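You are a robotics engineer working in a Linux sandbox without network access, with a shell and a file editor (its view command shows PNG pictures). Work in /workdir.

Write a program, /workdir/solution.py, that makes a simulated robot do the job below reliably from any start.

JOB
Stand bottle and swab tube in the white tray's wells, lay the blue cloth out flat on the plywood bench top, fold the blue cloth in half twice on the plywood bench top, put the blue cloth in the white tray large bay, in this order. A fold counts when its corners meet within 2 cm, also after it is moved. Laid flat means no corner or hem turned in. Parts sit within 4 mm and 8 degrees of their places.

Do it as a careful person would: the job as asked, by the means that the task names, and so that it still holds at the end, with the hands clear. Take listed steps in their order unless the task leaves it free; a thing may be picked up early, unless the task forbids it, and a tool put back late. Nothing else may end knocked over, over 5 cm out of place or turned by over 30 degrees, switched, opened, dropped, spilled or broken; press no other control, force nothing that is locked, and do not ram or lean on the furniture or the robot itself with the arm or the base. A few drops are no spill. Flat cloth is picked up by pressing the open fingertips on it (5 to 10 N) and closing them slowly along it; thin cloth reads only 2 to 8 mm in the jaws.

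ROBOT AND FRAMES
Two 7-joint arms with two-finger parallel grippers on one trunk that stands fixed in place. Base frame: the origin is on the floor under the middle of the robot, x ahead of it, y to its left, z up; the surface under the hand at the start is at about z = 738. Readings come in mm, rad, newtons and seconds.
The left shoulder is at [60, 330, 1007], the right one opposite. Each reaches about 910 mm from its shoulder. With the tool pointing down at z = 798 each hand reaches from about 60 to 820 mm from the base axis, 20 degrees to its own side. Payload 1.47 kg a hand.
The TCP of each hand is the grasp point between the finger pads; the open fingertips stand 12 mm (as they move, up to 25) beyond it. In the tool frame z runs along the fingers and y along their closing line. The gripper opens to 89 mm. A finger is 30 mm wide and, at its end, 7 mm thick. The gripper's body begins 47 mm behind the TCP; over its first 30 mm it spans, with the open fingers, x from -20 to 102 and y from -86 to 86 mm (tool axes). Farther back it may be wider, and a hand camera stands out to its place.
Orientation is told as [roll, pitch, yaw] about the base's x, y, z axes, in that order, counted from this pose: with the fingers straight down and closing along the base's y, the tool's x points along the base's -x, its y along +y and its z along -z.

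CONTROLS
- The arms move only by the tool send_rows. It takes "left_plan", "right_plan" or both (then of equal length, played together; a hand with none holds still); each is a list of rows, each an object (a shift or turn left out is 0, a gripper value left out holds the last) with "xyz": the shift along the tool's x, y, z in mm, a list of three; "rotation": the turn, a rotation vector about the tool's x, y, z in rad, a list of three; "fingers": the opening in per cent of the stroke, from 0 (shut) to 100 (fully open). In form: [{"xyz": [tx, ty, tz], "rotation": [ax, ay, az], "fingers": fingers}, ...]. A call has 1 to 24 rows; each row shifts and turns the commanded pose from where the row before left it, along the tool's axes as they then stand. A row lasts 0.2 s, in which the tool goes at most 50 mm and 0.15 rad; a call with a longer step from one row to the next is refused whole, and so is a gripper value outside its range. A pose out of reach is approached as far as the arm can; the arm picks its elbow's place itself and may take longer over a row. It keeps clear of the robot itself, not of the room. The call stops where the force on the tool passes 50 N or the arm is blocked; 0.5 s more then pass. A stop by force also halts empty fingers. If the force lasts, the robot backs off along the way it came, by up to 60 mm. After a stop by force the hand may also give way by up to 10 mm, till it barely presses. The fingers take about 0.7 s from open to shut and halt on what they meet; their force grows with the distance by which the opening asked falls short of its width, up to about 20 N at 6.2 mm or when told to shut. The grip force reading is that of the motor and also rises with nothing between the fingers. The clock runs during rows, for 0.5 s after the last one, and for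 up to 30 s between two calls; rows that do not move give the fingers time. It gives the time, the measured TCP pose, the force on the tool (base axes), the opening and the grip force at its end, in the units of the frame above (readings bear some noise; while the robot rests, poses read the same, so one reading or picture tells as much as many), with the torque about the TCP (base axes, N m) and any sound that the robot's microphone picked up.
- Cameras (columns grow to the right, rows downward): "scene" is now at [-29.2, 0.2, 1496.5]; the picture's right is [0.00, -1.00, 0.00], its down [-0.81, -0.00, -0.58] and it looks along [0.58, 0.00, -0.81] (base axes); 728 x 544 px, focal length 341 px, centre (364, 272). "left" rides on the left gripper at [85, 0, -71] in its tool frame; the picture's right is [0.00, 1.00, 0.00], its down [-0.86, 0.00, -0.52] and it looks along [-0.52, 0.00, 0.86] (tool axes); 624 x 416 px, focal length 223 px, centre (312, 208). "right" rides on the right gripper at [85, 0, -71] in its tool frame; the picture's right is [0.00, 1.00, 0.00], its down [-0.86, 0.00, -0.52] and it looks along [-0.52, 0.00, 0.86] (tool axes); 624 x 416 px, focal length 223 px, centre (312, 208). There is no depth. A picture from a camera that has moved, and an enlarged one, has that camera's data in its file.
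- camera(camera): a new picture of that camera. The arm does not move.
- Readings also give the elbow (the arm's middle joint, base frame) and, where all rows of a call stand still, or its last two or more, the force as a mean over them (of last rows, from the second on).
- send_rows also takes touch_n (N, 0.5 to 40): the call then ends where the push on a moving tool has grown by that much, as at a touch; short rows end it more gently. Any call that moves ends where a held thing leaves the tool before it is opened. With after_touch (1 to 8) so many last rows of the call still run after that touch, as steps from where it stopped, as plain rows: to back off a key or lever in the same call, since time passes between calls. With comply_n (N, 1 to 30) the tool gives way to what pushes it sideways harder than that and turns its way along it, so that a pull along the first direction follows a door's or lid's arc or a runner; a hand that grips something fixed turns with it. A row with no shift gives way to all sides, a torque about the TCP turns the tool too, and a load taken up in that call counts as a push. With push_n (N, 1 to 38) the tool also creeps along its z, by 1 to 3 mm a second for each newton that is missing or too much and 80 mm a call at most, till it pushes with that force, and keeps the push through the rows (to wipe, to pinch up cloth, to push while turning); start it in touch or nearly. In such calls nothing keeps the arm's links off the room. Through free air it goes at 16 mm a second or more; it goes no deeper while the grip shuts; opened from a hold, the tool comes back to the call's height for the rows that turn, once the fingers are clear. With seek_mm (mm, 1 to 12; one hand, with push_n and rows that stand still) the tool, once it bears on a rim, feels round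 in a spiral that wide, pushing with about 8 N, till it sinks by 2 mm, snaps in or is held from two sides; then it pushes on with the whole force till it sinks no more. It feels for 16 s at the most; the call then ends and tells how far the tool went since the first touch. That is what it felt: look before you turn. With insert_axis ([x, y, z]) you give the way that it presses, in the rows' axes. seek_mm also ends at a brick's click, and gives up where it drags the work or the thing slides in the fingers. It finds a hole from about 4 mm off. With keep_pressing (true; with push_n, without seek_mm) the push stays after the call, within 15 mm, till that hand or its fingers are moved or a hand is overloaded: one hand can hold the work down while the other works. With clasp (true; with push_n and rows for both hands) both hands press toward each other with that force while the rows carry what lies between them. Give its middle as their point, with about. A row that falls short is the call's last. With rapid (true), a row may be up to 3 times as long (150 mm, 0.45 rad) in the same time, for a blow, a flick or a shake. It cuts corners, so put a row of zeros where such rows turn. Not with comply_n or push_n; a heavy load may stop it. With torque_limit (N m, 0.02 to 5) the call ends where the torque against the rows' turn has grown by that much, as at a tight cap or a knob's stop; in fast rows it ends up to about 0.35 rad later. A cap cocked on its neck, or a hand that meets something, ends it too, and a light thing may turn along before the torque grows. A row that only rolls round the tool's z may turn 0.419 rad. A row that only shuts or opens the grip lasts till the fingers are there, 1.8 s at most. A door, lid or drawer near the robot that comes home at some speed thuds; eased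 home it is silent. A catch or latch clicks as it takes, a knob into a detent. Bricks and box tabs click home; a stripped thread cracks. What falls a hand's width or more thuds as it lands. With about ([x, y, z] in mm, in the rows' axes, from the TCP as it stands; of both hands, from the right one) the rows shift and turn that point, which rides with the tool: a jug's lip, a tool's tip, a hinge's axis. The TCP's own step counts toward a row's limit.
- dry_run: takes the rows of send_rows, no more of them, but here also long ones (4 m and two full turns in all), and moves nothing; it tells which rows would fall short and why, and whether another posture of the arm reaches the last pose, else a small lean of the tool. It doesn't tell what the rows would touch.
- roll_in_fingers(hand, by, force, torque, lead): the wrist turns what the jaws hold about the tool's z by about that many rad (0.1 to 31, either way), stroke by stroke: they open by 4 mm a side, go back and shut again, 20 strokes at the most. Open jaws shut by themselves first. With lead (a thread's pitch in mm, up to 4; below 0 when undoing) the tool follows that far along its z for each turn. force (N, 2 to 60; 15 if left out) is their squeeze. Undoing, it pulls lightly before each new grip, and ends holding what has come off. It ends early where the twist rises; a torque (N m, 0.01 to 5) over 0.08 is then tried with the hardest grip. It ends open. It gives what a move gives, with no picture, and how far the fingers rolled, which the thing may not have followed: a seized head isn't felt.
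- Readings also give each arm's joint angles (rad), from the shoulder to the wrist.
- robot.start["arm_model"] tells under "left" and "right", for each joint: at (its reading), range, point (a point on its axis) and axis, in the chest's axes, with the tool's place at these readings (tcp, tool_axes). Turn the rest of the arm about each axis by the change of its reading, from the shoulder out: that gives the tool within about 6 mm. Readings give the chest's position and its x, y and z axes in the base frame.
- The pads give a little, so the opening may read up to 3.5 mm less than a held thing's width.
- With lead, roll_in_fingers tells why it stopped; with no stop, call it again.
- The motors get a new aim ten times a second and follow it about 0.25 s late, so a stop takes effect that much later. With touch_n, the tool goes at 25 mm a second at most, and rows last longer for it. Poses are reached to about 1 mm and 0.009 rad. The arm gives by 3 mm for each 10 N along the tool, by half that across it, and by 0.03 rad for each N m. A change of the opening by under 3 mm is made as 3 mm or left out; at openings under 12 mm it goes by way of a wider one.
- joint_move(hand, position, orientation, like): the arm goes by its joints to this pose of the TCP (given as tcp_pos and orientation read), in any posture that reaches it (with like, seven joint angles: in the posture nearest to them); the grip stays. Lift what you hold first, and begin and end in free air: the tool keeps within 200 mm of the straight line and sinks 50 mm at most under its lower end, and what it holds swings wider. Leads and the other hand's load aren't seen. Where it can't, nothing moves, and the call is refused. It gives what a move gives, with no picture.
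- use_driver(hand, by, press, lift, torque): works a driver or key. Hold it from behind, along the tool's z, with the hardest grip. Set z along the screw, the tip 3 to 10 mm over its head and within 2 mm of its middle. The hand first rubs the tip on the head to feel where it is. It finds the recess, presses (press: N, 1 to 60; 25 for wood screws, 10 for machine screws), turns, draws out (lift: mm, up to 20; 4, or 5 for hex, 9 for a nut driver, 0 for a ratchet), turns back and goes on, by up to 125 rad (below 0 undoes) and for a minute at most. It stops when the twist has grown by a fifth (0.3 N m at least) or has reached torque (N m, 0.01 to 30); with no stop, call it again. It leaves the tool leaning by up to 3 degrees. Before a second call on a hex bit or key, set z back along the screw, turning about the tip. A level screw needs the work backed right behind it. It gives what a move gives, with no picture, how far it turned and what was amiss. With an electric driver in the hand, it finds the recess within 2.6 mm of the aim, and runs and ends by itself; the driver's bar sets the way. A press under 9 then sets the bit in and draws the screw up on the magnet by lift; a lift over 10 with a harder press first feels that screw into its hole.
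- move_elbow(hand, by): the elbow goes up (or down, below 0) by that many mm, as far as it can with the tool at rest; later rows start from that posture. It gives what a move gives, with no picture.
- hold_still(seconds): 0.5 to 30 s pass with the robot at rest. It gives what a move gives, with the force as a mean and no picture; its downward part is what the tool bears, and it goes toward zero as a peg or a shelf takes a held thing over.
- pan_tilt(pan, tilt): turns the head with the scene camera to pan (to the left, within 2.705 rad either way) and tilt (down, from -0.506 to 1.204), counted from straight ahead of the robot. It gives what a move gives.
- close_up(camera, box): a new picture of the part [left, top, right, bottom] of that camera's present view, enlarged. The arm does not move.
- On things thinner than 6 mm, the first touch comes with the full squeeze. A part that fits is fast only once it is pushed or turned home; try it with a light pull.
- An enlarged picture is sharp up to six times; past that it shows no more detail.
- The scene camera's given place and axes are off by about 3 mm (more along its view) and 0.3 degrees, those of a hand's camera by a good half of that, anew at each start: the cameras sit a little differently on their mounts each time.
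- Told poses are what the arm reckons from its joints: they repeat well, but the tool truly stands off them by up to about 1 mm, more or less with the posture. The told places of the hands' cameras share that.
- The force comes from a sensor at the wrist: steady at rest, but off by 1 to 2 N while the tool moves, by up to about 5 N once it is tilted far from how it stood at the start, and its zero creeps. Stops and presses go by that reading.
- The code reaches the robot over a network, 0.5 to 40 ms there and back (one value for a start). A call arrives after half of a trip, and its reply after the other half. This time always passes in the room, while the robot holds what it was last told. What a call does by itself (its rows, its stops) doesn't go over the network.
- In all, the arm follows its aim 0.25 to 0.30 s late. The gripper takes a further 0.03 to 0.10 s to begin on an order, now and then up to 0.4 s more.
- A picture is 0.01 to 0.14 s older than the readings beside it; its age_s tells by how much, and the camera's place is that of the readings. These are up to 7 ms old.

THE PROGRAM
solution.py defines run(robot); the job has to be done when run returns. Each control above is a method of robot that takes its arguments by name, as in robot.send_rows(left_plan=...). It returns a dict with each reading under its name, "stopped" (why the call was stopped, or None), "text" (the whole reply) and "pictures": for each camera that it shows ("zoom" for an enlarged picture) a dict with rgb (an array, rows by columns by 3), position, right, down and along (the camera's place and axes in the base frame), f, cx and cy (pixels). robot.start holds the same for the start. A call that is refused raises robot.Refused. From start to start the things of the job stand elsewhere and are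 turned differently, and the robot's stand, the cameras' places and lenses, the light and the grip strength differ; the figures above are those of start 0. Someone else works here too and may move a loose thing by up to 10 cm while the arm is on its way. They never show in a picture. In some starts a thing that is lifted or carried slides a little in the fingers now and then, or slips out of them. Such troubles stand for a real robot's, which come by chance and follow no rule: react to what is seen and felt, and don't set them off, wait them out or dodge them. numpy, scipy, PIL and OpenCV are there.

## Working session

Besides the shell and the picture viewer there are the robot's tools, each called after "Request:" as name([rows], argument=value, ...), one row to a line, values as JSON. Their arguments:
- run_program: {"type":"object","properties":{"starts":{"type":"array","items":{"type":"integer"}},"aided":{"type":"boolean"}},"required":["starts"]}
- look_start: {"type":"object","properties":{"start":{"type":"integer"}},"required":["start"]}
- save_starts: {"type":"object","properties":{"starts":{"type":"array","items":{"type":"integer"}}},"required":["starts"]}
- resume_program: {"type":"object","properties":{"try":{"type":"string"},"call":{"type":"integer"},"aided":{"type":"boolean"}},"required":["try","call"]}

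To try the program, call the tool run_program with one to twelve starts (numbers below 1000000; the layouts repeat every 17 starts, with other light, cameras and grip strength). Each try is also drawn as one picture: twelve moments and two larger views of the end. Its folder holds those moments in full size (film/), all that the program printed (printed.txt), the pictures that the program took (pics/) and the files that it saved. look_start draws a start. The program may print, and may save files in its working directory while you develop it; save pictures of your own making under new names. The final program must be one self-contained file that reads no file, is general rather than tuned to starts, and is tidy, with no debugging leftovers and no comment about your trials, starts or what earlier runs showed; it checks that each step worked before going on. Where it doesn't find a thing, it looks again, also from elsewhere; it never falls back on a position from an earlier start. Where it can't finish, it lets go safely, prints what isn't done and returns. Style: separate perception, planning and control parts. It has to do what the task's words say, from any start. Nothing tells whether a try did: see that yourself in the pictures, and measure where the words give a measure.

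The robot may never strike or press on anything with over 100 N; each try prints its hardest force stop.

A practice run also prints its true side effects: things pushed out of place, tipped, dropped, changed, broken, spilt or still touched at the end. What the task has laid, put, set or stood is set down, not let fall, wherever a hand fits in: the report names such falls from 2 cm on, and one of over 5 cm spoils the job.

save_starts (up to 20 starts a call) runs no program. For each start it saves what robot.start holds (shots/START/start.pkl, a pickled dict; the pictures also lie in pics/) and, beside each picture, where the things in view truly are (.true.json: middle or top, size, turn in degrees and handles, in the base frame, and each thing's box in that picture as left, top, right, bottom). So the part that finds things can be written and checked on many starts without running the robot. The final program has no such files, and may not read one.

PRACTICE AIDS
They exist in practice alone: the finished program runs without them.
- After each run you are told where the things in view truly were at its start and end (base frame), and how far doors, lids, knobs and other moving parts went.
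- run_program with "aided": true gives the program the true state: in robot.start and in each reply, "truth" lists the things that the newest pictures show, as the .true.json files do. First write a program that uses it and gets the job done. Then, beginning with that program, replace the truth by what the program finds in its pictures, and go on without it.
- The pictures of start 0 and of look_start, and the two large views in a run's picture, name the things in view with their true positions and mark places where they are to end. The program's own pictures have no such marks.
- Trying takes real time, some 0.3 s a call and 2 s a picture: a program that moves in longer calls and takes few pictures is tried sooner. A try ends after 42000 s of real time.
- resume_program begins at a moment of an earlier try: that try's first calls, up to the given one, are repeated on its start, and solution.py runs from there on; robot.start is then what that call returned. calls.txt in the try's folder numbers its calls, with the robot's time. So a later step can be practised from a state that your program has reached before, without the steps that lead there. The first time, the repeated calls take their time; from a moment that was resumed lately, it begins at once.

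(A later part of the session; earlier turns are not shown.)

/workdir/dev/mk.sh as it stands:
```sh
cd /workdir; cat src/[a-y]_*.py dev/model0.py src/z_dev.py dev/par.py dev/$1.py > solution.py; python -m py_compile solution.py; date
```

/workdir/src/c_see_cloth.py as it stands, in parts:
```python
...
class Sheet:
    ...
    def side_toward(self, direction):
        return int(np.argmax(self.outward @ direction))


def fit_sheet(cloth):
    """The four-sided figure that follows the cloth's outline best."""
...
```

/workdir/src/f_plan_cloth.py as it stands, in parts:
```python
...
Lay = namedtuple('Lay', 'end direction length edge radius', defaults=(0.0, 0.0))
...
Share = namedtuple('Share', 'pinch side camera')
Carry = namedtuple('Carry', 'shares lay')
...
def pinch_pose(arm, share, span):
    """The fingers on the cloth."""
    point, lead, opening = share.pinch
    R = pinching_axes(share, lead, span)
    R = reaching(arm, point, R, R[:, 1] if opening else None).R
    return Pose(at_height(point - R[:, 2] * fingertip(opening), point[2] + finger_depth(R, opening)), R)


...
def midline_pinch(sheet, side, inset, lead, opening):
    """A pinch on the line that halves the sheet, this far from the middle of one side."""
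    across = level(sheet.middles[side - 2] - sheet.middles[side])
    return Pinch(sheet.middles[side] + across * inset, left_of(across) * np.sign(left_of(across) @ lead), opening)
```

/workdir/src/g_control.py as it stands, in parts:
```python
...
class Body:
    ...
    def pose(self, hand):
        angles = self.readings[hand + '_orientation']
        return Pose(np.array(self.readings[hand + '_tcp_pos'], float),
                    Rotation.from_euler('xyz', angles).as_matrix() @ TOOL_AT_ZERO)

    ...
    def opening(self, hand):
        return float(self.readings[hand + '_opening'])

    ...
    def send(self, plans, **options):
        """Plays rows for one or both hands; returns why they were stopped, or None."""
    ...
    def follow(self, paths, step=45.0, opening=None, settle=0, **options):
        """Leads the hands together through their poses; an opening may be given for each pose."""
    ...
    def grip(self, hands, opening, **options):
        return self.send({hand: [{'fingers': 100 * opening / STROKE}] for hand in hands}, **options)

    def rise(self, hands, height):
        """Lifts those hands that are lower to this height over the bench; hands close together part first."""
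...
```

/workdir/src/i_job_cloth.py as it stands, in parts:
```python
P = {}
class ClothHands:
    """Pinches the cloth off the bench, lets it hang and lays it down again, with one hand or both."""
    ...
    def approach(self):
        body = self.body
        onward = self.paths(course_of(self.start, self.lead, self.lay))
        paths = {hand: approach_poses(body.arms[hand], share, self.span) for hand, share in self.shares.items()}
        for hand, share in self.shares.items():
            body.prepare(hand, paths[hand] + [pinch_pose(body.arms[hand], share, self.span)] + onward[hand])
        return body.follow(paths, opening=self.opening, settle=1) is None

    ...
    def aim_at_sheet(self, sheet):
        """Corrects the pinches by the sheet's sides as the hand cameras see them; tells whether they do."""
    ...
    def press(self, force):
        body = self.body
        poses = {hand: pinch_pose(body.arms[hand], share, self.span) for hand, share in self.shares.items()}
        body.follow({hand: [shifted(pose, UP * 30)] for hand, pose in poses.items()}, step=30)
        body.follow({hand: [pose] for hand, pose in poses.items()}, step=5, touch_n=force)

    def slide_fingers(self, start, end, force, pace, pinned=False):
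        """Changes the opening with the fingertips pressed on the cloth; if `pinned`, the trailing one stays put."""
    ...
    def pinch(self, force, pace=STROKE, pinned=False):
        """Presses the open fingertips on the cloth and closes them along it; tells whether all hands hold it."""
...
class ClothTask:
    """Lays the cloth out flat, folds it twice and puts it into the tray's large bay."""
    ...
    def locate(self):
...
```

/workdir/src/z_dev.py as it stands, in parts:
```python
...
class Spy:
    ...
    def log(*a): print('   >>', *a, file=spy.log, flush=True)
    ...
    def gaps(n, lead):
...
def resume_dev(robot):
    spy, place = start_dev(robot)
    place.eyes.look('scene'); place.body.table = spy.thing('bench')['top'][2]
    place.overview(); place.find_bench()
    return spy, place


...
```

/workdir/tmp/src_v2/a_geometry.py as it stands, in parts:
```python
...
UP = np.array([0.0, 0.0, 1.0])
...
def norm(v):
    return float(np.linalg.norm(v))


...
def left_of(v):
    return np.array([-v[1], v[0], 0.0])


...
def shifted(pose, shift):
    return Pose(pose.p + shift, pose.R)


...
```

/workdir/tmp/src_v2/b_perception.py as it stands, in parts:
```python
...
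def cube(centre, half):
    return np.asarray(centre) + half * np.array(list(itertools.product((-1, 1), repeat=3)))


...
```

View /workdir/tmp/a.png

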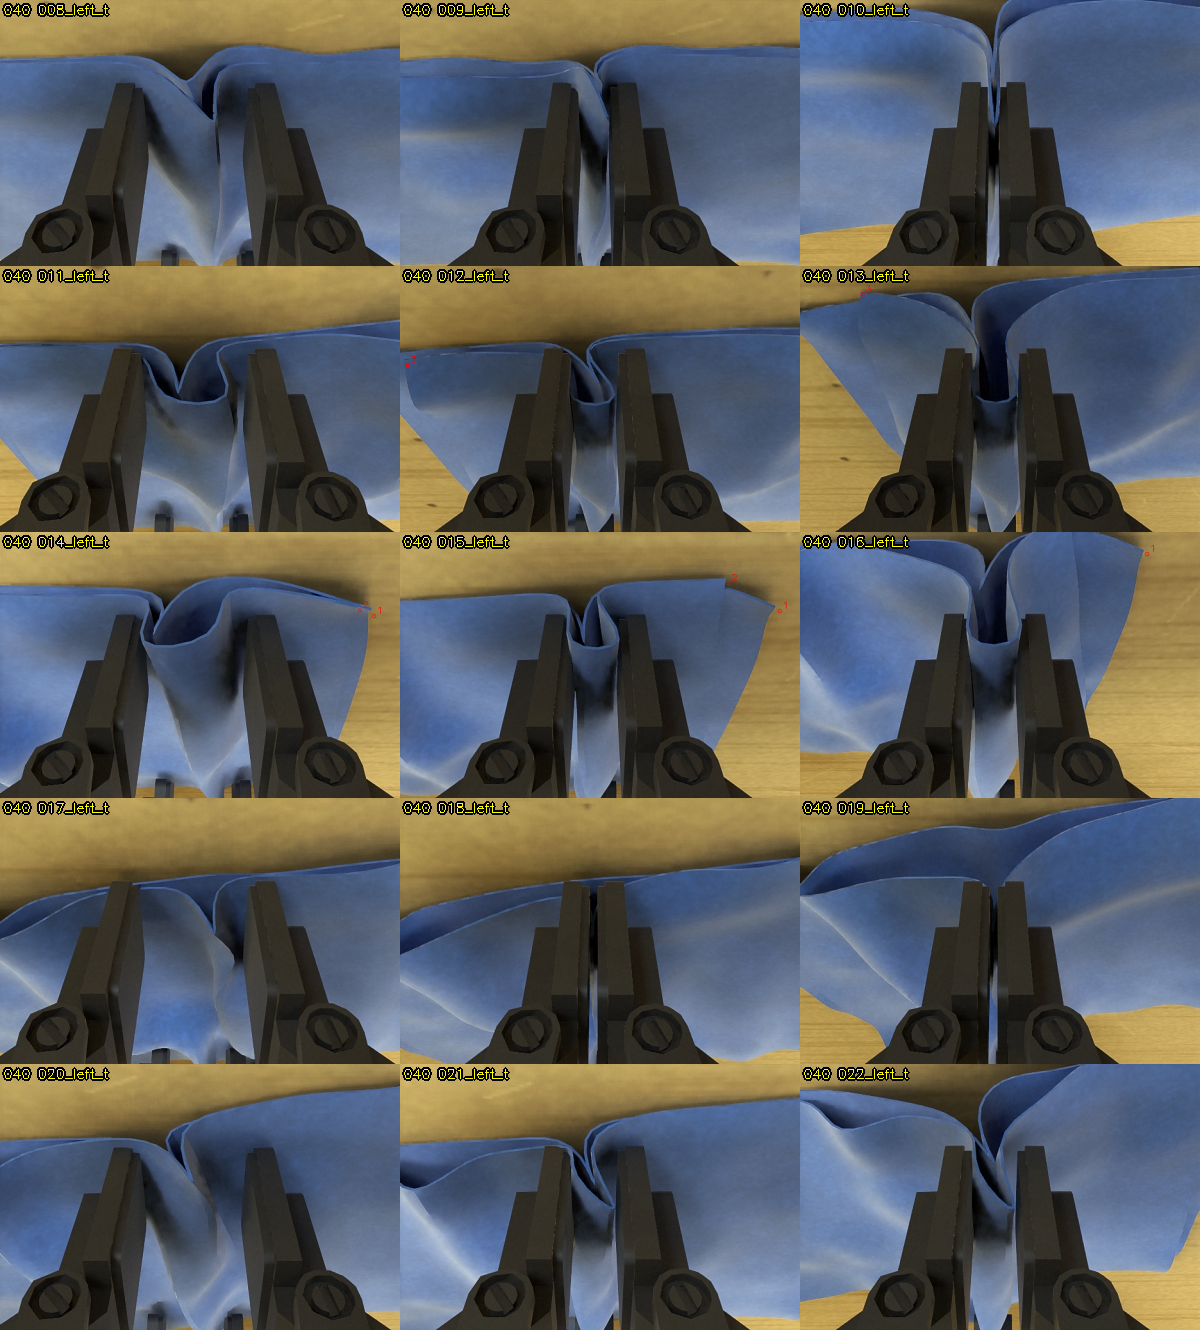

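```bash
cd /workdir && cat > dev/x12.py <<'E'
import copy
def run(robot):
    spy, place = resume_dev(robot); task = ClothTask(place); ahead = place.bench.ahead; left = left_of(ahead); body = place.body
    spy.layer = np.array([0.0, 0.01, 1.02, 1.03]); P['balance'] = 0
    sheet = fit_sheet(task.locate()); side = sheet.side_toward(-ahead); opening = 46; force = 8; gaps(1, ahead)
    p = [midline_pinch(sheet, s, i, left, opening) for s, i in ((side, 32), ((side + 2) % 4, 20))]
    both = ClothHands(place, Carry({'left': Share(p[0], 1, 1), 'right': Share(p[1], -1, 1)}, Lay((p[0].point + p[1].point) / 2, left, 0))); near = 'left'
    both.approach(); both.aim_at_sheet(sheet)
    def only(h): c = copy.copy(both); c.shares = {h: both.shares[h]}; return c
    def look():
        t = body.pose(near); place.eyes.look(near, cube(t.p + t.R[:, 2] * 20, 30)); print(body.opening(near), end=' ')
    body.follow({h: [shifted(pinch_pose(body.arms[h], s, both.span), UP * 30)] for h, s in both.shares.items()})
    only('right').pinch(force, 3.5); hands = only('left'); spy.tag = '_t'; print('far', body.opening('right'), end=' ')
    for k in range(4):
        body.grip(['left'], opening); hands.press(force); look()
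        hands.slide_fingers(opening, 12, force, 3.5); look()
        body.send({hand: [{'xyz': [0, 0, -0.25 * force]}, {'xyz': [0, 0, -0.01]}, {'fingers': 0}] for hand in hands.shares}); print(body.opening(near), end=' ')
        both.rise(20); look(); both.rise(-20); hands.slide_fingers(4, opening + 4, force, 6); hands.rise(25); spy.tag = ''; place.eyes.look('left'); spy.tag = '_t'; gaps(1, ahead); print('|', end=' ')
E
bash dev/mk.sh x12
```

```text
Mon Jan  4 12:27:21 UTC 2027
```

Request:
resume_program(try="035_start2", call=271, aided=true)

```text
start 2: the program ran to its end; ended at 603 s after 68 calls; force stops 0; side effects: screen cloth is still touched; picture: runs/041_start2/film.png
truly, at the start (base frame, mm): orange cleaner bottle middle [427.0, -161.0, 760.0], turned -85.0 degrees; green swab tube middle [424.0, -218.0, 754.0], turned -91.0 degrees; blue cloth middle [579.0, -156.0, 762.0], its own corners [[704.0, -212.0, 742.0], [654.0, -131.0, 742.0], [504.0, -99.0, 742.0], [529.0, -219.0, 753.0]], 28% lying open; plywood bench top top [659.0, 296.0, 742.0], turned -86.0 degrees; white tray large bay top [421.0, 378.0, 745.0], turned -86.0 degrees; white cleaning tray middle [457.0, 381.0, 756.0], turned -86.0 degrees
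truly, at the end (base frame, mm): green swab tube middle [569.0, 336.0, 785.0], turned -62.0 degrees; blue cloth middle [443.0, -2.0, 745.0], its own corners [[385.0, -164.0, 747.0], [355.0, 139.0, 751.0], [344.0, 129.0, 748.0], [378.0, -138.0, 743.0]], 45% lying open; plywood bench top top [659.0, 296.0, 742.0], turned -86.0 degrees; white tray large bay top [421.0, 378.0, 745.0], turned -86.0 degrees; white cleaning tray middle [457.0, 380.0, 756.0], turned -86.0 degrees
50 G1 (-2 8 -1) (-10 14 -4) far 2.3 46.1 11.2 2.3 2.3 G1 (-9 10 -2) (6 14 -4) | 46.1 12.1 3.6 3.2 G1 (-4 7 1) (6 16 -4) | 45.5 12.4 2.9 2.9 G1 (-4 6 1) (4 16 -4) | 45.5 13.1 4.0 2.9 G1 (12 -9 -3) (5 26 -4) |
```

```bash
cd /workdir; python dev/view.py 3 400 $(ls runs/041_start2/snap*_t.pkl)
```

```text
(no output)
```

View /workdir/tmp/a.png

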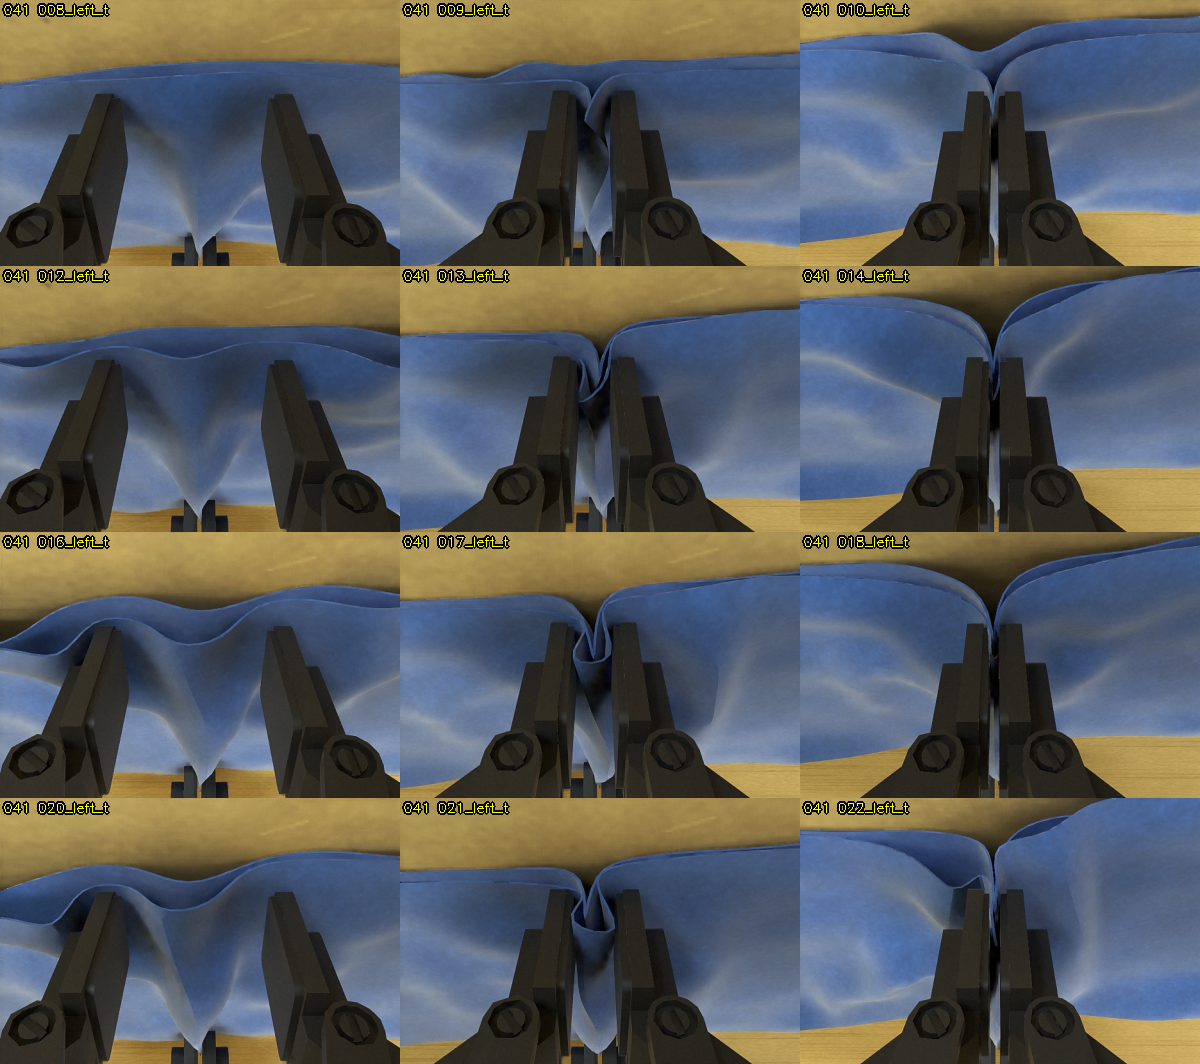

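```bash
cd /workdir && grep -h "smoothed\|snap.*\(left\|right\)\|camera \(left\|right\)" runs/035_start4/log.txt | cut -c1-150 | head -14; grep -B3 "smoothed" runs/035_start1/log.txt | grep -v "F \[" | cut -c1-150 | tail -8; for s in 6 13 15; do grep -B2 "smoothed \[inf" runs/035_start$s/log.txt | cut -c1-60; done; grep -A28 " stow " runs/035_start5/log.txt | cut -c1-170
```

```text
179 camera right snap 44 wall 0.7
180 camera left snap 45 wall 0.5
   >> smoothed [2.23606797749979, 5.656854249492381] 0 [[455.0, 166.0, 733.0], [743.0, 74.0, 734.0], [741.0, -205.0, 733.0], [415.0, -160.0, 733.0]]
202 camera right snap 50 wall 0.8
203 camera left snap 51 wall 0.6
   >> smoothed [3.605551275463989, 25.495097567963924] 9.598254449080537 [[462.0, 169.0, 733.0], [744.0, 80.0, 733.0], [742.0, -204.0, 733.0], [414.0,
253 camera right snap 64 wall 0.6
254 camera left snap 65 wall 0.5
   >> smoothed [4.0, 3.605551275463989] 0 [[424.0, 227.0, 733.0], [712.0, 146.0, 733.0], [700.0, -149.0, 733.0], [369.0, -103.0, 733.0]]
274 camera right snap 70 wall 0.6
275 camera left snap 71 wall 0.5
   >> smoothed [1.4142135623730951, 23.853720883753127] 0.37278060909097804 [[424.0, 229.0, 733.0], [716.0, 149.0, 733.0], [702.0, -148.0, 733.0], [37
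325 camera right snap 84 wall 0.7
326 camera left snap 85 wall 0.6
--
377 camera right snap 96 wall 1.0
378 camera left snap 97 wall 0.8
   >> smoothed [4.242640687119285, 0.0] 0 [[463.0, 15.0, 744.0], [777.0, -28.0, 743.0], [746.0, -337.0, 744.0], [454.0, -310.0, 744.0]]
--
400 camera right snap 102 wall 0.7
401 camera left snap 103 wall 0.5
   >> smoothed [0.0, 9.219544457292887] 14.558920514458288 [[468.0, 16.0, 744.0], [787.0, -25.0, 743.0], [746.0, -338.0, 744.0], [442.0, -320.0, 744.0
230 camera right snap 59 wall 0.5
231 camera left snap 60 wall 0.4
   >> smoothed [inf, inf] 7.902330992478125 [[759.0, -160.0,
191 camera right snap 49 wall 0.6
192 camera left snap 50 wall 0.5
   >> smoothed [inf, inf] 12.714024397179514 [[798.0, -126.0
166 camera right snap 42 wall 0.6
167 camera left snap 43 wall 0.7
   >> smoothed [inf, inf] 0 [[713.0, 145.0, 733.0], [390.0, 
   >> #74 0.27 stow 1.00 l dir 88
254 joint_move t=458.0 wall 2.3 {'hand': 'left'} 
       left [478.3, 99.0, 1014.8] F [-0.5, 0.1, 0.0] o 60.5 0.1 q [-0.9, 0.4, 1.7, 1.9, -0.4, 1.3, -2.4]
255 send_rows t=459.9 wall 1.3 {'left_plan': 6} 
       left [478.5, 100.5, 853.8] F [-0.2, 0.1, 0.0] o 42.5 0.0 q [-0.7, 0.6, 1.3, 2.1, -0.7, 1.0, -2.3]
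256 camera left snap 75 wall 0.6
   >> sheet shift [-8.8  2.4  0. ] [177.6 170.1 163.5 171.4]
257 send_rows t=461.8 wall 1.1 {'left_plan': 2} 
       left [470.3, 102.0, 800.2] F [-0.4, 0.1, 0.0] o 42.5 0.1 q [-0.6, 0.6, 1.1, 2.2, -0.8, 0.8, -2.2]
258 send_rows t=463.7 wall 3.5 {'left_plan': 7, 'touch_n': 7} 
       left [469.7, 101.9, 770.2] F [-0.7, 0.1, 2.1] o 42.5 0.2 q [-0.5, 0.7, 1.1, 2.2, -0.9, 0.8, -2.1]
259 send_rows t=464.7 wall 4.1 {'left_plan': 2, 'push_n': 7} 
       left [469.6, 101.1, 769.6] F [-1.7, -0.1, 6.3] o 42.9 1.2 q [-0.5, 0.7, 1.1, 2.2, -0.9, 0.8, -2.1]
   >> balance [('left', [154.0, 35.0, 29.0], [1.0, -0.3, -4.2], np.float64(2.1))]
260 send_rows t=467.3 wall 11.8 {'left_plan': 10, 'push_n': 7} 
       left [469.5, 87.8, 771.8] F [-0.4, 2.5, 9.0] o 11.2 2.8 q [-0.5, 0.7, 1.0, 2.2, -0.9, 0.8, -2.1]
261 send_rows t=473.3 wall 33.1 {'left_plan': 3} 
       left [468.7, 87.2, 772.2] F [-0.4, 1.4, 5.1] o 2.0 1.3 q [-0.5, 0.7, 1.0, 2.2, -0.9, 0.8, -2.1]
   >> pinched [2.0]
262 send_rows t=474.4 wall 4.5 {'left_plan': 16} stopped in row 3 (left hand): the held thing left the tool; the commanded pose is now the measured one
       left [470.1, 105.4, 796.3] F [-0.4, 0.1, -0.2] o 0.0 23.0 q [-0.6, 0.6, 1.1, 2.2, -0.8, 0.8, -2.2]
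       ! stopped in row 3 (left hand): the held thing left the tool; the commanded pose is now the measured one
263 send_rows t=477.6 wall 2.3 {'left_plan': 13} 
       left [476.4, 284.4, 827.4] F [-0.3, 0.4, -0.2] o 0.0 22.7 q [-1.3, 0.5, 1.4, 2.4, -0.7, 0.8, -2.6]
264 close_up scene snap 76 wall 0.7
265 camera left snap 77 wall 0.4
266 send_rows t=480.1 wall 1.6 {'left_plan': 9} 
       left [479.3, 373.2, 787.4] F [-0.3, 0.0, 0.5] o 0.0 22.9 q [-1.4, 0.6, 1.2, 2.4, -0.8, 0.8, -2.7]
267 send_rows t=482.2 wall 1.3 {'left_plan': 7} 
```

```bash
cd /workdir && R=runs/035_start; python dev/view.py 4 420 ${R}4/snap0{67,69,71,73}_* ${R}1/snap{099,102,103,105}_* ${R}6/snap0{56,58,60,62}_* ${R}15/snap0{39,41,43,45}_*  ${R}16/snap0{55,58,59,64}_* 
```

```text
(no output)
```

View /workdir/tmp/a.png

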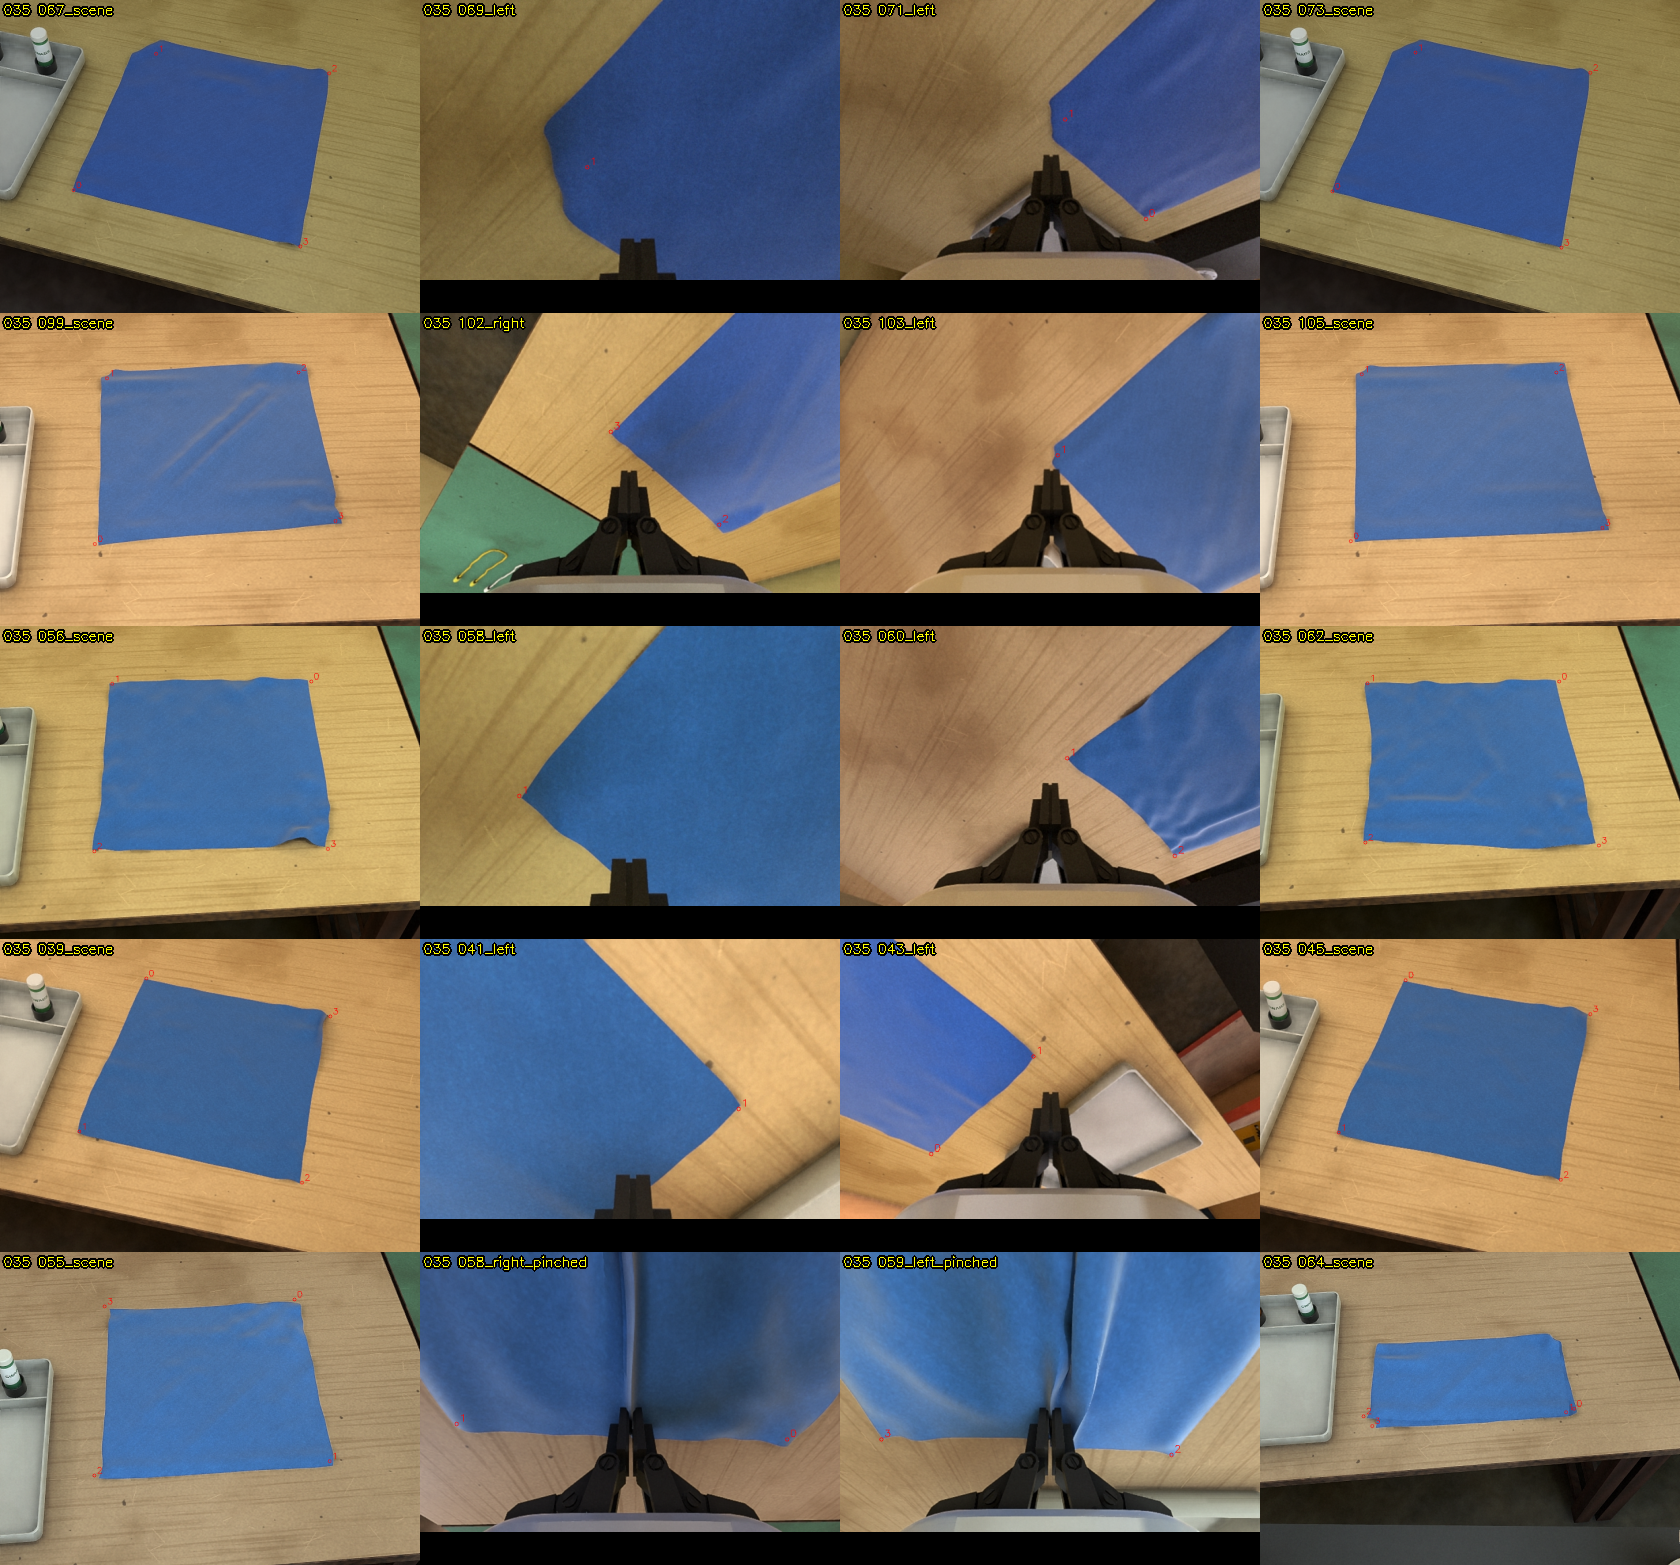

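```bash
cd /workdir && cat > dev/outl.py <<'E'
import sys,glob,re,numpy as np,itertools
for D in sorted(glob.glob('runs/%s_start*'%sys.argv[1]),key=lambda d:int(d.split('start')[1])):
    L=[l for l in open(D+'/log.txt') if '>> state' in l or '>> #' in l]; out=[]
    for i,l in enumerate(L[:-1]):
        m=re.search(r'(fold1|fold2|stow)',l)
        if m and 'state' in L[i+1]:
            def show(s):
                a=re.search(r'A (\S+) \[([^\]]*)\] \[([^\]]*)\] (.*)',s); o=eval(a[4]); ln=np.array(a[2].split(),float)
                d=sorted(np.linalg.norm(np.subtract(p,q)) for p,q in itertools.combinations(o,2)) if o else [0]*6
                return '%s %s m%s'%(a[1][1:],'/'.join('%.0f'%v for v in ln),'/'.join('%.0f'%float(v) for v in a[3].split())),d
            if m[1]=='fold1': out.append(show(L[i-1])[0])
            t,d=show(L[i+1]); out.append('%s %s G%.0f'%(m[1][-1],t,d[1] if m[1]=='fold1' else d[-1]))
    print(D.split('start')[1],' | '.join(out))
E
python dev/outl.py 035; sed -n '/^class View/,/^class Bench/p' src/b_perception.py | head -210
```

```text
0 .00 334/334/326/335 m4/3 | 1 .50 335/164/328/168 m6/4 G6 | 2 .25 166/165/167/165 m6/6 G10 | w .26 168/174/168/171 m4/6 G7
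1 .01 329/336/334/336 m10/14 | 1 .52 166/338/170/339 m5/4 G18 | 2 .30 173/190/196/182 m22/26 G108 | w .31 194/183/186/185 m18/24 G95
2 .99 331/328/330/328 m6/3 | 1 .49 334/164/333/163 m3/4 G4 | 2 .31 202/173/217/194 m30/53 G130 | w .32 206/173/233/170 m35/42 G132
3 .98 326/327/332/330 m5/4 | 1 .50 163/330/163/339 m6/7 G12 | 2 .25 167/168/164/168 m9/12 G14 | w .26 170/176/167/172 m9/14 G9
4 
5 .94 319/328/324/317 m5/2 | 1 .49 163/324/166/336 m14/8 G7 | 2 .26 176/168/162/170 m8/10 G16 | w .25 176/166/161/169 m7/10 G16
6 .97 330/331/324/325 m5/5 | 1 .49 333/160/328/165 m7/3 G3 | 2 .25 165/167/165/164 m7/6 G12 | w .26 170/170/174/163 m4/6 G12
7 .99 331/335/329/330 m4/5 | 1 .50 336/162/336/169 m3/2 G7 | 2 .25 166/165/167/165 m8/5 G12 | w .26 173/167/173/167 m7/6 G9
8 .00 330/332/334/332 m4/3 | 1 .50 336/164/335/166 m2/4 G5 | 2 .25 164/167/168/163 m4/6 G7 | w .26 169/168/172/165 m5/4 G6
13 .01 332/333/334/332 m6/4 | 1 .51 339/168/334/165 m8/11 G7 | 2 .31 180/179/198/191 m26/26 G123 | w .31 167/211/204/172 m25/42 G117
15 .99 331/329/329/331 m4/5 | 1 .50 164/334/167/337 m4/6 G3 | 2 .26 174/167/160/174 m6/8 G24 | w .27 171/175/164/178 m5/7 G13
16 .98 331/328/326/327 m5/6 | 1 .50 341/166/334/164 m10/13 G23 | 2 .29 186/176/184/182 m22/22 G103 | w .30 183/200/176/176 m15/20 G112
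class View:
    """A picture with its camera, and how much each pixel speaks for (+1) or against (-1) a colour."""

    def __init__(self, picture, correction=(0, 0, 0)):
        self.position = np.array(picture['position'], float) + correction
        self.axes = np.array([picture['right'], picture['down'], picture['along']], float)
        self.focal = float(picture['f'])
        self.centre = np.array([picture['cx'], picture['cy']]) - 0.5
        self.rgb = cv2.GaussianBlur(np.asarray(picture['rgb'], np.float32), (0, 0), 0.8)
        self.size = np.array(self.rgb.shape[1::-1])
        log = np.log(self.rgb + 8)
        self.red, self.blue = log[..., 0] - log[..., 1], log[..., 2] - log[..., 1]
        self.light = log.max(axis=2)
        self.hidden = np.zeros(self.light.shape, bool)
        self.sample_wood(np.s_[:, :])

    def hide_gripper(self, tool):
        """Leaves the hand's own black fingers and white body out of all evidence."""
        body, fingers = np.zeros((2,) + self.light.shape, np.uint8)
        def box(front, half, ends):
            return self.project(tool.p + np.array(list(itertools.product((-20, front), (-half, half), ends))) @ tool.R.T)
        paint(body, box(24, 90, (-90, -44)), 1)
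        paint(fingers, box(19, 90, (-50, 30)), 1)
        black = (self.light < self.wood[2] - 0.55) & (np.abs(self.red - 0.1) < 0.27) & (self.blue < 0.12)
        self.hidden = cv2.dilate(body | (fingers & black), disc(3)) > 0
        self.sample_wood(np.s_[:, :])

    def sample_wood(self, region):
        """Takes the plywood's colour in a region as the reference for all other colours."""
        red, blue, light = self.red[region], self.blue[region], self.light[region]
        warm = (red - blue > 0.25) & (red > -0.05) & (light > np.log(70)) & ~self.hidden[region]
        if warm.sum() > 0.05 * warm.size > 0:
            self.wood = [float(np.median(channel[warm])) for channel in (red, blue, light)]
        elif not hasattr(self, 'wood'):
            self.wood = [0.2, -0.4, 5.0]

    def evidence(self, colour, region=np.s_[:, :]):
        red, blue, light = self.red[region], self.blue[region], self.light[region]
        wood_red, wood_blue, wood_light = self.wood
        if colour == 'blue':
            value = np.minimum(ramp(blue - red - 0.2, 0.15), ramp(blue - 0.08, 0.08))
        elif colour == 'orange':
            value = ramp(red - wood_red + 0.35 * np.maximum(wood_blue - blue, 0) - 0.17, 0.08)
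        elif colour == 'green':
            in_the_open = np.minimum(ramp(wood_red - red - 0.36, 0.12), ramp(-0.05 - blue, 0.08))
            lit_by_wood = np.minimum(ramp(wood_red - red - 0.2, 0.08), ramp(wood_blue + 0.08 - blue, 0.08))
            value = np.maximum(in_the_open, lit_by_wood)
        elif colour == 'white':
            warmth = wood_red - wood_blue
            value = np.minimum.reduce([ramp(0.68 * warmth - (red - blue), 0.12 * warmth), ramp(red + 0.16, 0.06),
                                       ramp(0.16 - blue, 0.08), ramp(light - wood_light + 0.8, 0.2)])
        elif colour == 'dark':
            value = ramp(wood_light - light - 0.75, 0.25)
        else:
            value = np.minimum.reduce([ramp(0.2 - np.abs(red - wood_red), 0.05),
                                       ramp(0.35 - np.abs(blue - wood_blue), 0.1), ramp(light - wood_light + 0.6, 0.1)])
        return np.where(self.hidden[region], 0, value).astype(np.float32)

    def project(self, points):
        d = (np.asarray(points) - self.position) @ self.axes.T
        return self.centre + self.focal * d[..., :2] / np.maximum(d[..., 2:], 1)

    def ground(self, pixels, z):
        """Where the rays through these pixels meet the level z."""
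        d = (np.asarray(pixels, float) - self.centre) / self.focal
        rays = d @ self.axes[:2] + self.axes[2]
        return self.position + rays * (z - self.position[2]) / np.minimum(rays[..., 2:], -1e-3)

    def region(self, points):
        """The part of the picture that holds these points, as slices."""
        pixels = self.project(points)
        low = np.clip(np.floor(pixels.min(axis=0)), 0, self.size - 2).astype(int)
        high = np.clip(np.ceil(pixels.max(axis=0)), low + 2, self.size).astype(int)
        return np.s_[low[1]:high[1], low[0]:high[0]]

    def sample(self, image, points):
        """An image's values where a two-dimensional array of points is seen; zero out of view."""
        return cv2.remap(image, self.project(points).astype(np.float32), None, cv2.INTER_LINEAR)


def cube(centre, half):
    return np.asarray(centre) + half * np.array(list(itertools.product((-1, 1), repeat=3)))


class Plan:
    """A level grid, to see pictures as from above."""

    def __init__(self, low, high, z, cell):
        self.low, self.z, self.cell = np.array(low[:2], float), z, cell
        counts = np.round((np.array(high[:2]) - self.low) / cell).astype(int) + 1
        self.points = self.place(np.stack(np.meshgrid(*map(np.arange, counts)), axis=-1))

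    def place(self, cells):
        xy = self.low + self.cell * np.asarray(cells, float)
        return np.concatenate([xy, np.full(xy.shape[:-1] + (1,), self.z)], axis=-1)

    def fill(self, polygon):
        image = np.zeros(self.points.shape[:2], np.uint8)
        cells = (np.asarray(polygon)[:, :2] - self.low) / self.cell
        cv2.fillPoly(image, [np.round(cells * 16).astype(np.int32)], 1, shift=4)
        return image


def blobs(mask, smallest):
    """The outlines of a mask's blobs, largest first."""
    contours = cv2.findContours(mask.astype(np.uint8), cv2.RETR_EXTERNAL, cv2.CHAIN_APPROX_NONE)[0]
    return [c[:, 0] for c in sorted(contours, key=cv2.contourArea, reverse=True) if cv2.contourArea(c) >= smallest]


def disc(size):
    return cv2.getStructuringElement(cv2.MORPH_ELLIPSE, (size, size))


def paint(image, pixels, value):
    """Fills the convex hull of these pixels."""
    hull = cv2.convexHull(np.round(np.clip(pixels, -2e4, 2e4) * 16).astype(np.int32))
    cv2.fillConvexPoly(image, hull, value, shift=4)


def climb(score, start, steps, rounds=2):
    """The parameters near `start` with the highest score."""
    best = np.array(start, float)
    for count in range(rounds):
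        simplex = np.vstack([np.zeros(len(best)), np.eye(len(best))]) * (-0.5) ** count
        result = minimize(lambda x: -score(best + x * steps), simplex[0], method='Nelder-Mead',
                          options={'initial_simplex': simplex, 'xatol': 0.03, 'fatol': 1e-3, 'maxfev': 130})
        best = best + result.x * steps
    return best, -result.fun


class ItemMatcher:
    """Scores poses of a bottle or tube by how well its bands cover the colours in a picture."""

    def __init__(self, view, kind, near, reach):
        self.view, self.kind = view, kind
        region = view.region(cube(near, reach))
        view.sample_wood(region)
        self.origin = np.array([region[1].start, region[0].start])
        colour, white = view.evidence(kind.colour, region), view.evidence('white', region)
        seen = view.evidence('blue', region) < 0
        self.gain = np.stack([0 * colour, colour * seen, 0.6 * white * seen,
                              -np.maximum(colour, 0), -0.3 * np.maximum(white, 0)]).reshape(5, -1)
        self.labels = np.zeros(colour.shape, np.uint8)

    def draw(self, foot, axis, scale):
        """Labels the bands 1 and 2, and a rim round them 3 and 4."""
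        across = unit(np.cross(axis, UP if abs(axis[2]) < 0.7 else AHEAD))
        circle = CIRCLE[:, :2] @ np.array([across, np.cross(axis, across)])
        eye = (self.view.position - foot) @ axis / scale
        bands = sorted(self.kind.bands, key=lambda band: -max(band[0] - eye, eye - band[1]))
        self.labels[:] = 0
        for grow, offset in ((4, 2), (0, 0)):
            for start, end, first, second, colour in bands:
                points = np.vstack([axis * (start - grow) + circle * (first + grow),
                                    axis * (end + grow) + circle * (second + grow)])
                paint(self.labels, self.view.project(foot + scale * points) - self.origin,
                      offset + (2 if colour == 'white' else 1))
        return self.labels

    def score(self, foot, axis, scale):
        labels = self.draw(foot, axis, scale).ravel()
        covered = np.flatnonzero(labels)
        pixels_per_mm = self.view.focal / max((self.near - self.view.position) @ self.view.axes[2], 40)
        area = 2 * self.kind.radius * self.kind.length * pixels_per_mm ** 2
        return float(self.gain[labels[covered], covered].sum()) / area - 8 * max(abs(scale - 1) - 0.03, 0)

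    def fit(self, pose, start, steps, rounds=2):
        """Fits the parameters of pose(*parameters) -> foot, axis, scale; scores by the share that agrees."""
        foot, axis, _ = pose(*start)
        self.near = foot + axis * self.kind.length / 2
        best, _ = climb(lambda x: self.score(*pose(*x)), start, np.array(steps), rounds)
        labels = self.draw(*pose(*best)).ravel()
        covered = np.flatnonzero(labels)
        possible = np.sum(labels == 1) + 0.6 * np.sum(labels == 2)
        return Item(*pose(*best), float(self.gain[labels[covered], covered].sum()) / max(possible, 50))

    def lying(self, middle, direction, floor, rounds=2):
        def pose(x, y, angle, scale):
            axis = heading(angle)
            return np.array([x, y, floor + self.kind.radius]) - axis * self.kind.length * scale / 2, axis, scale
        return self.fit(pose, [middle[0], middle[1], direction, 1], [5, 5, 0.15, 0.03], rounds)

    def standing(self, foot, scale, rounds=2):
        return self.fit(lambda x, y: (np.array([x, y, foot[2]]), UP, scale), foot[:2], [4, 4], rounds)

    def held(self, item, tool):
        """An item between the pads can only shift and swing in their plane."""
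        def pose(across, along, swing):
            rotation = turn(tool.R[:, 1] * swing)
            foot = tool.p + rotation @ (item.foot - tool.p) + tool.R @ [across, 0, along]
            return foot, rotation @ item.axis, item.scale
        return self.fit(pose, [0, 0, 0], [3, 3, 0.08], 3)


def middle_of(item, kind):
    return item.foot + item.axis * kind.length * item.scale / 2


def is_upright(item):
    return item.axis[2] > 0.7


def find_item(view, kind, table, tray, allowed, scale=1.0):
    """The bottle or tube, lying or standing, wherever allowed(point) holds; None if not seen."""
    view.sample_wood(np.s_[:, :])
    mask = cv2.morphologyEx((view.evidence(kind.colour) > 0).astype(np.uint8), cv2.MORPH_OPEN, disc(3))
    spots = []
    for outline in blobs(mask, 8):
        points = view.ground(outline, table + kind.radius)
        area = cv2.contourArea(points[:, :2].astype(np.float32))
```

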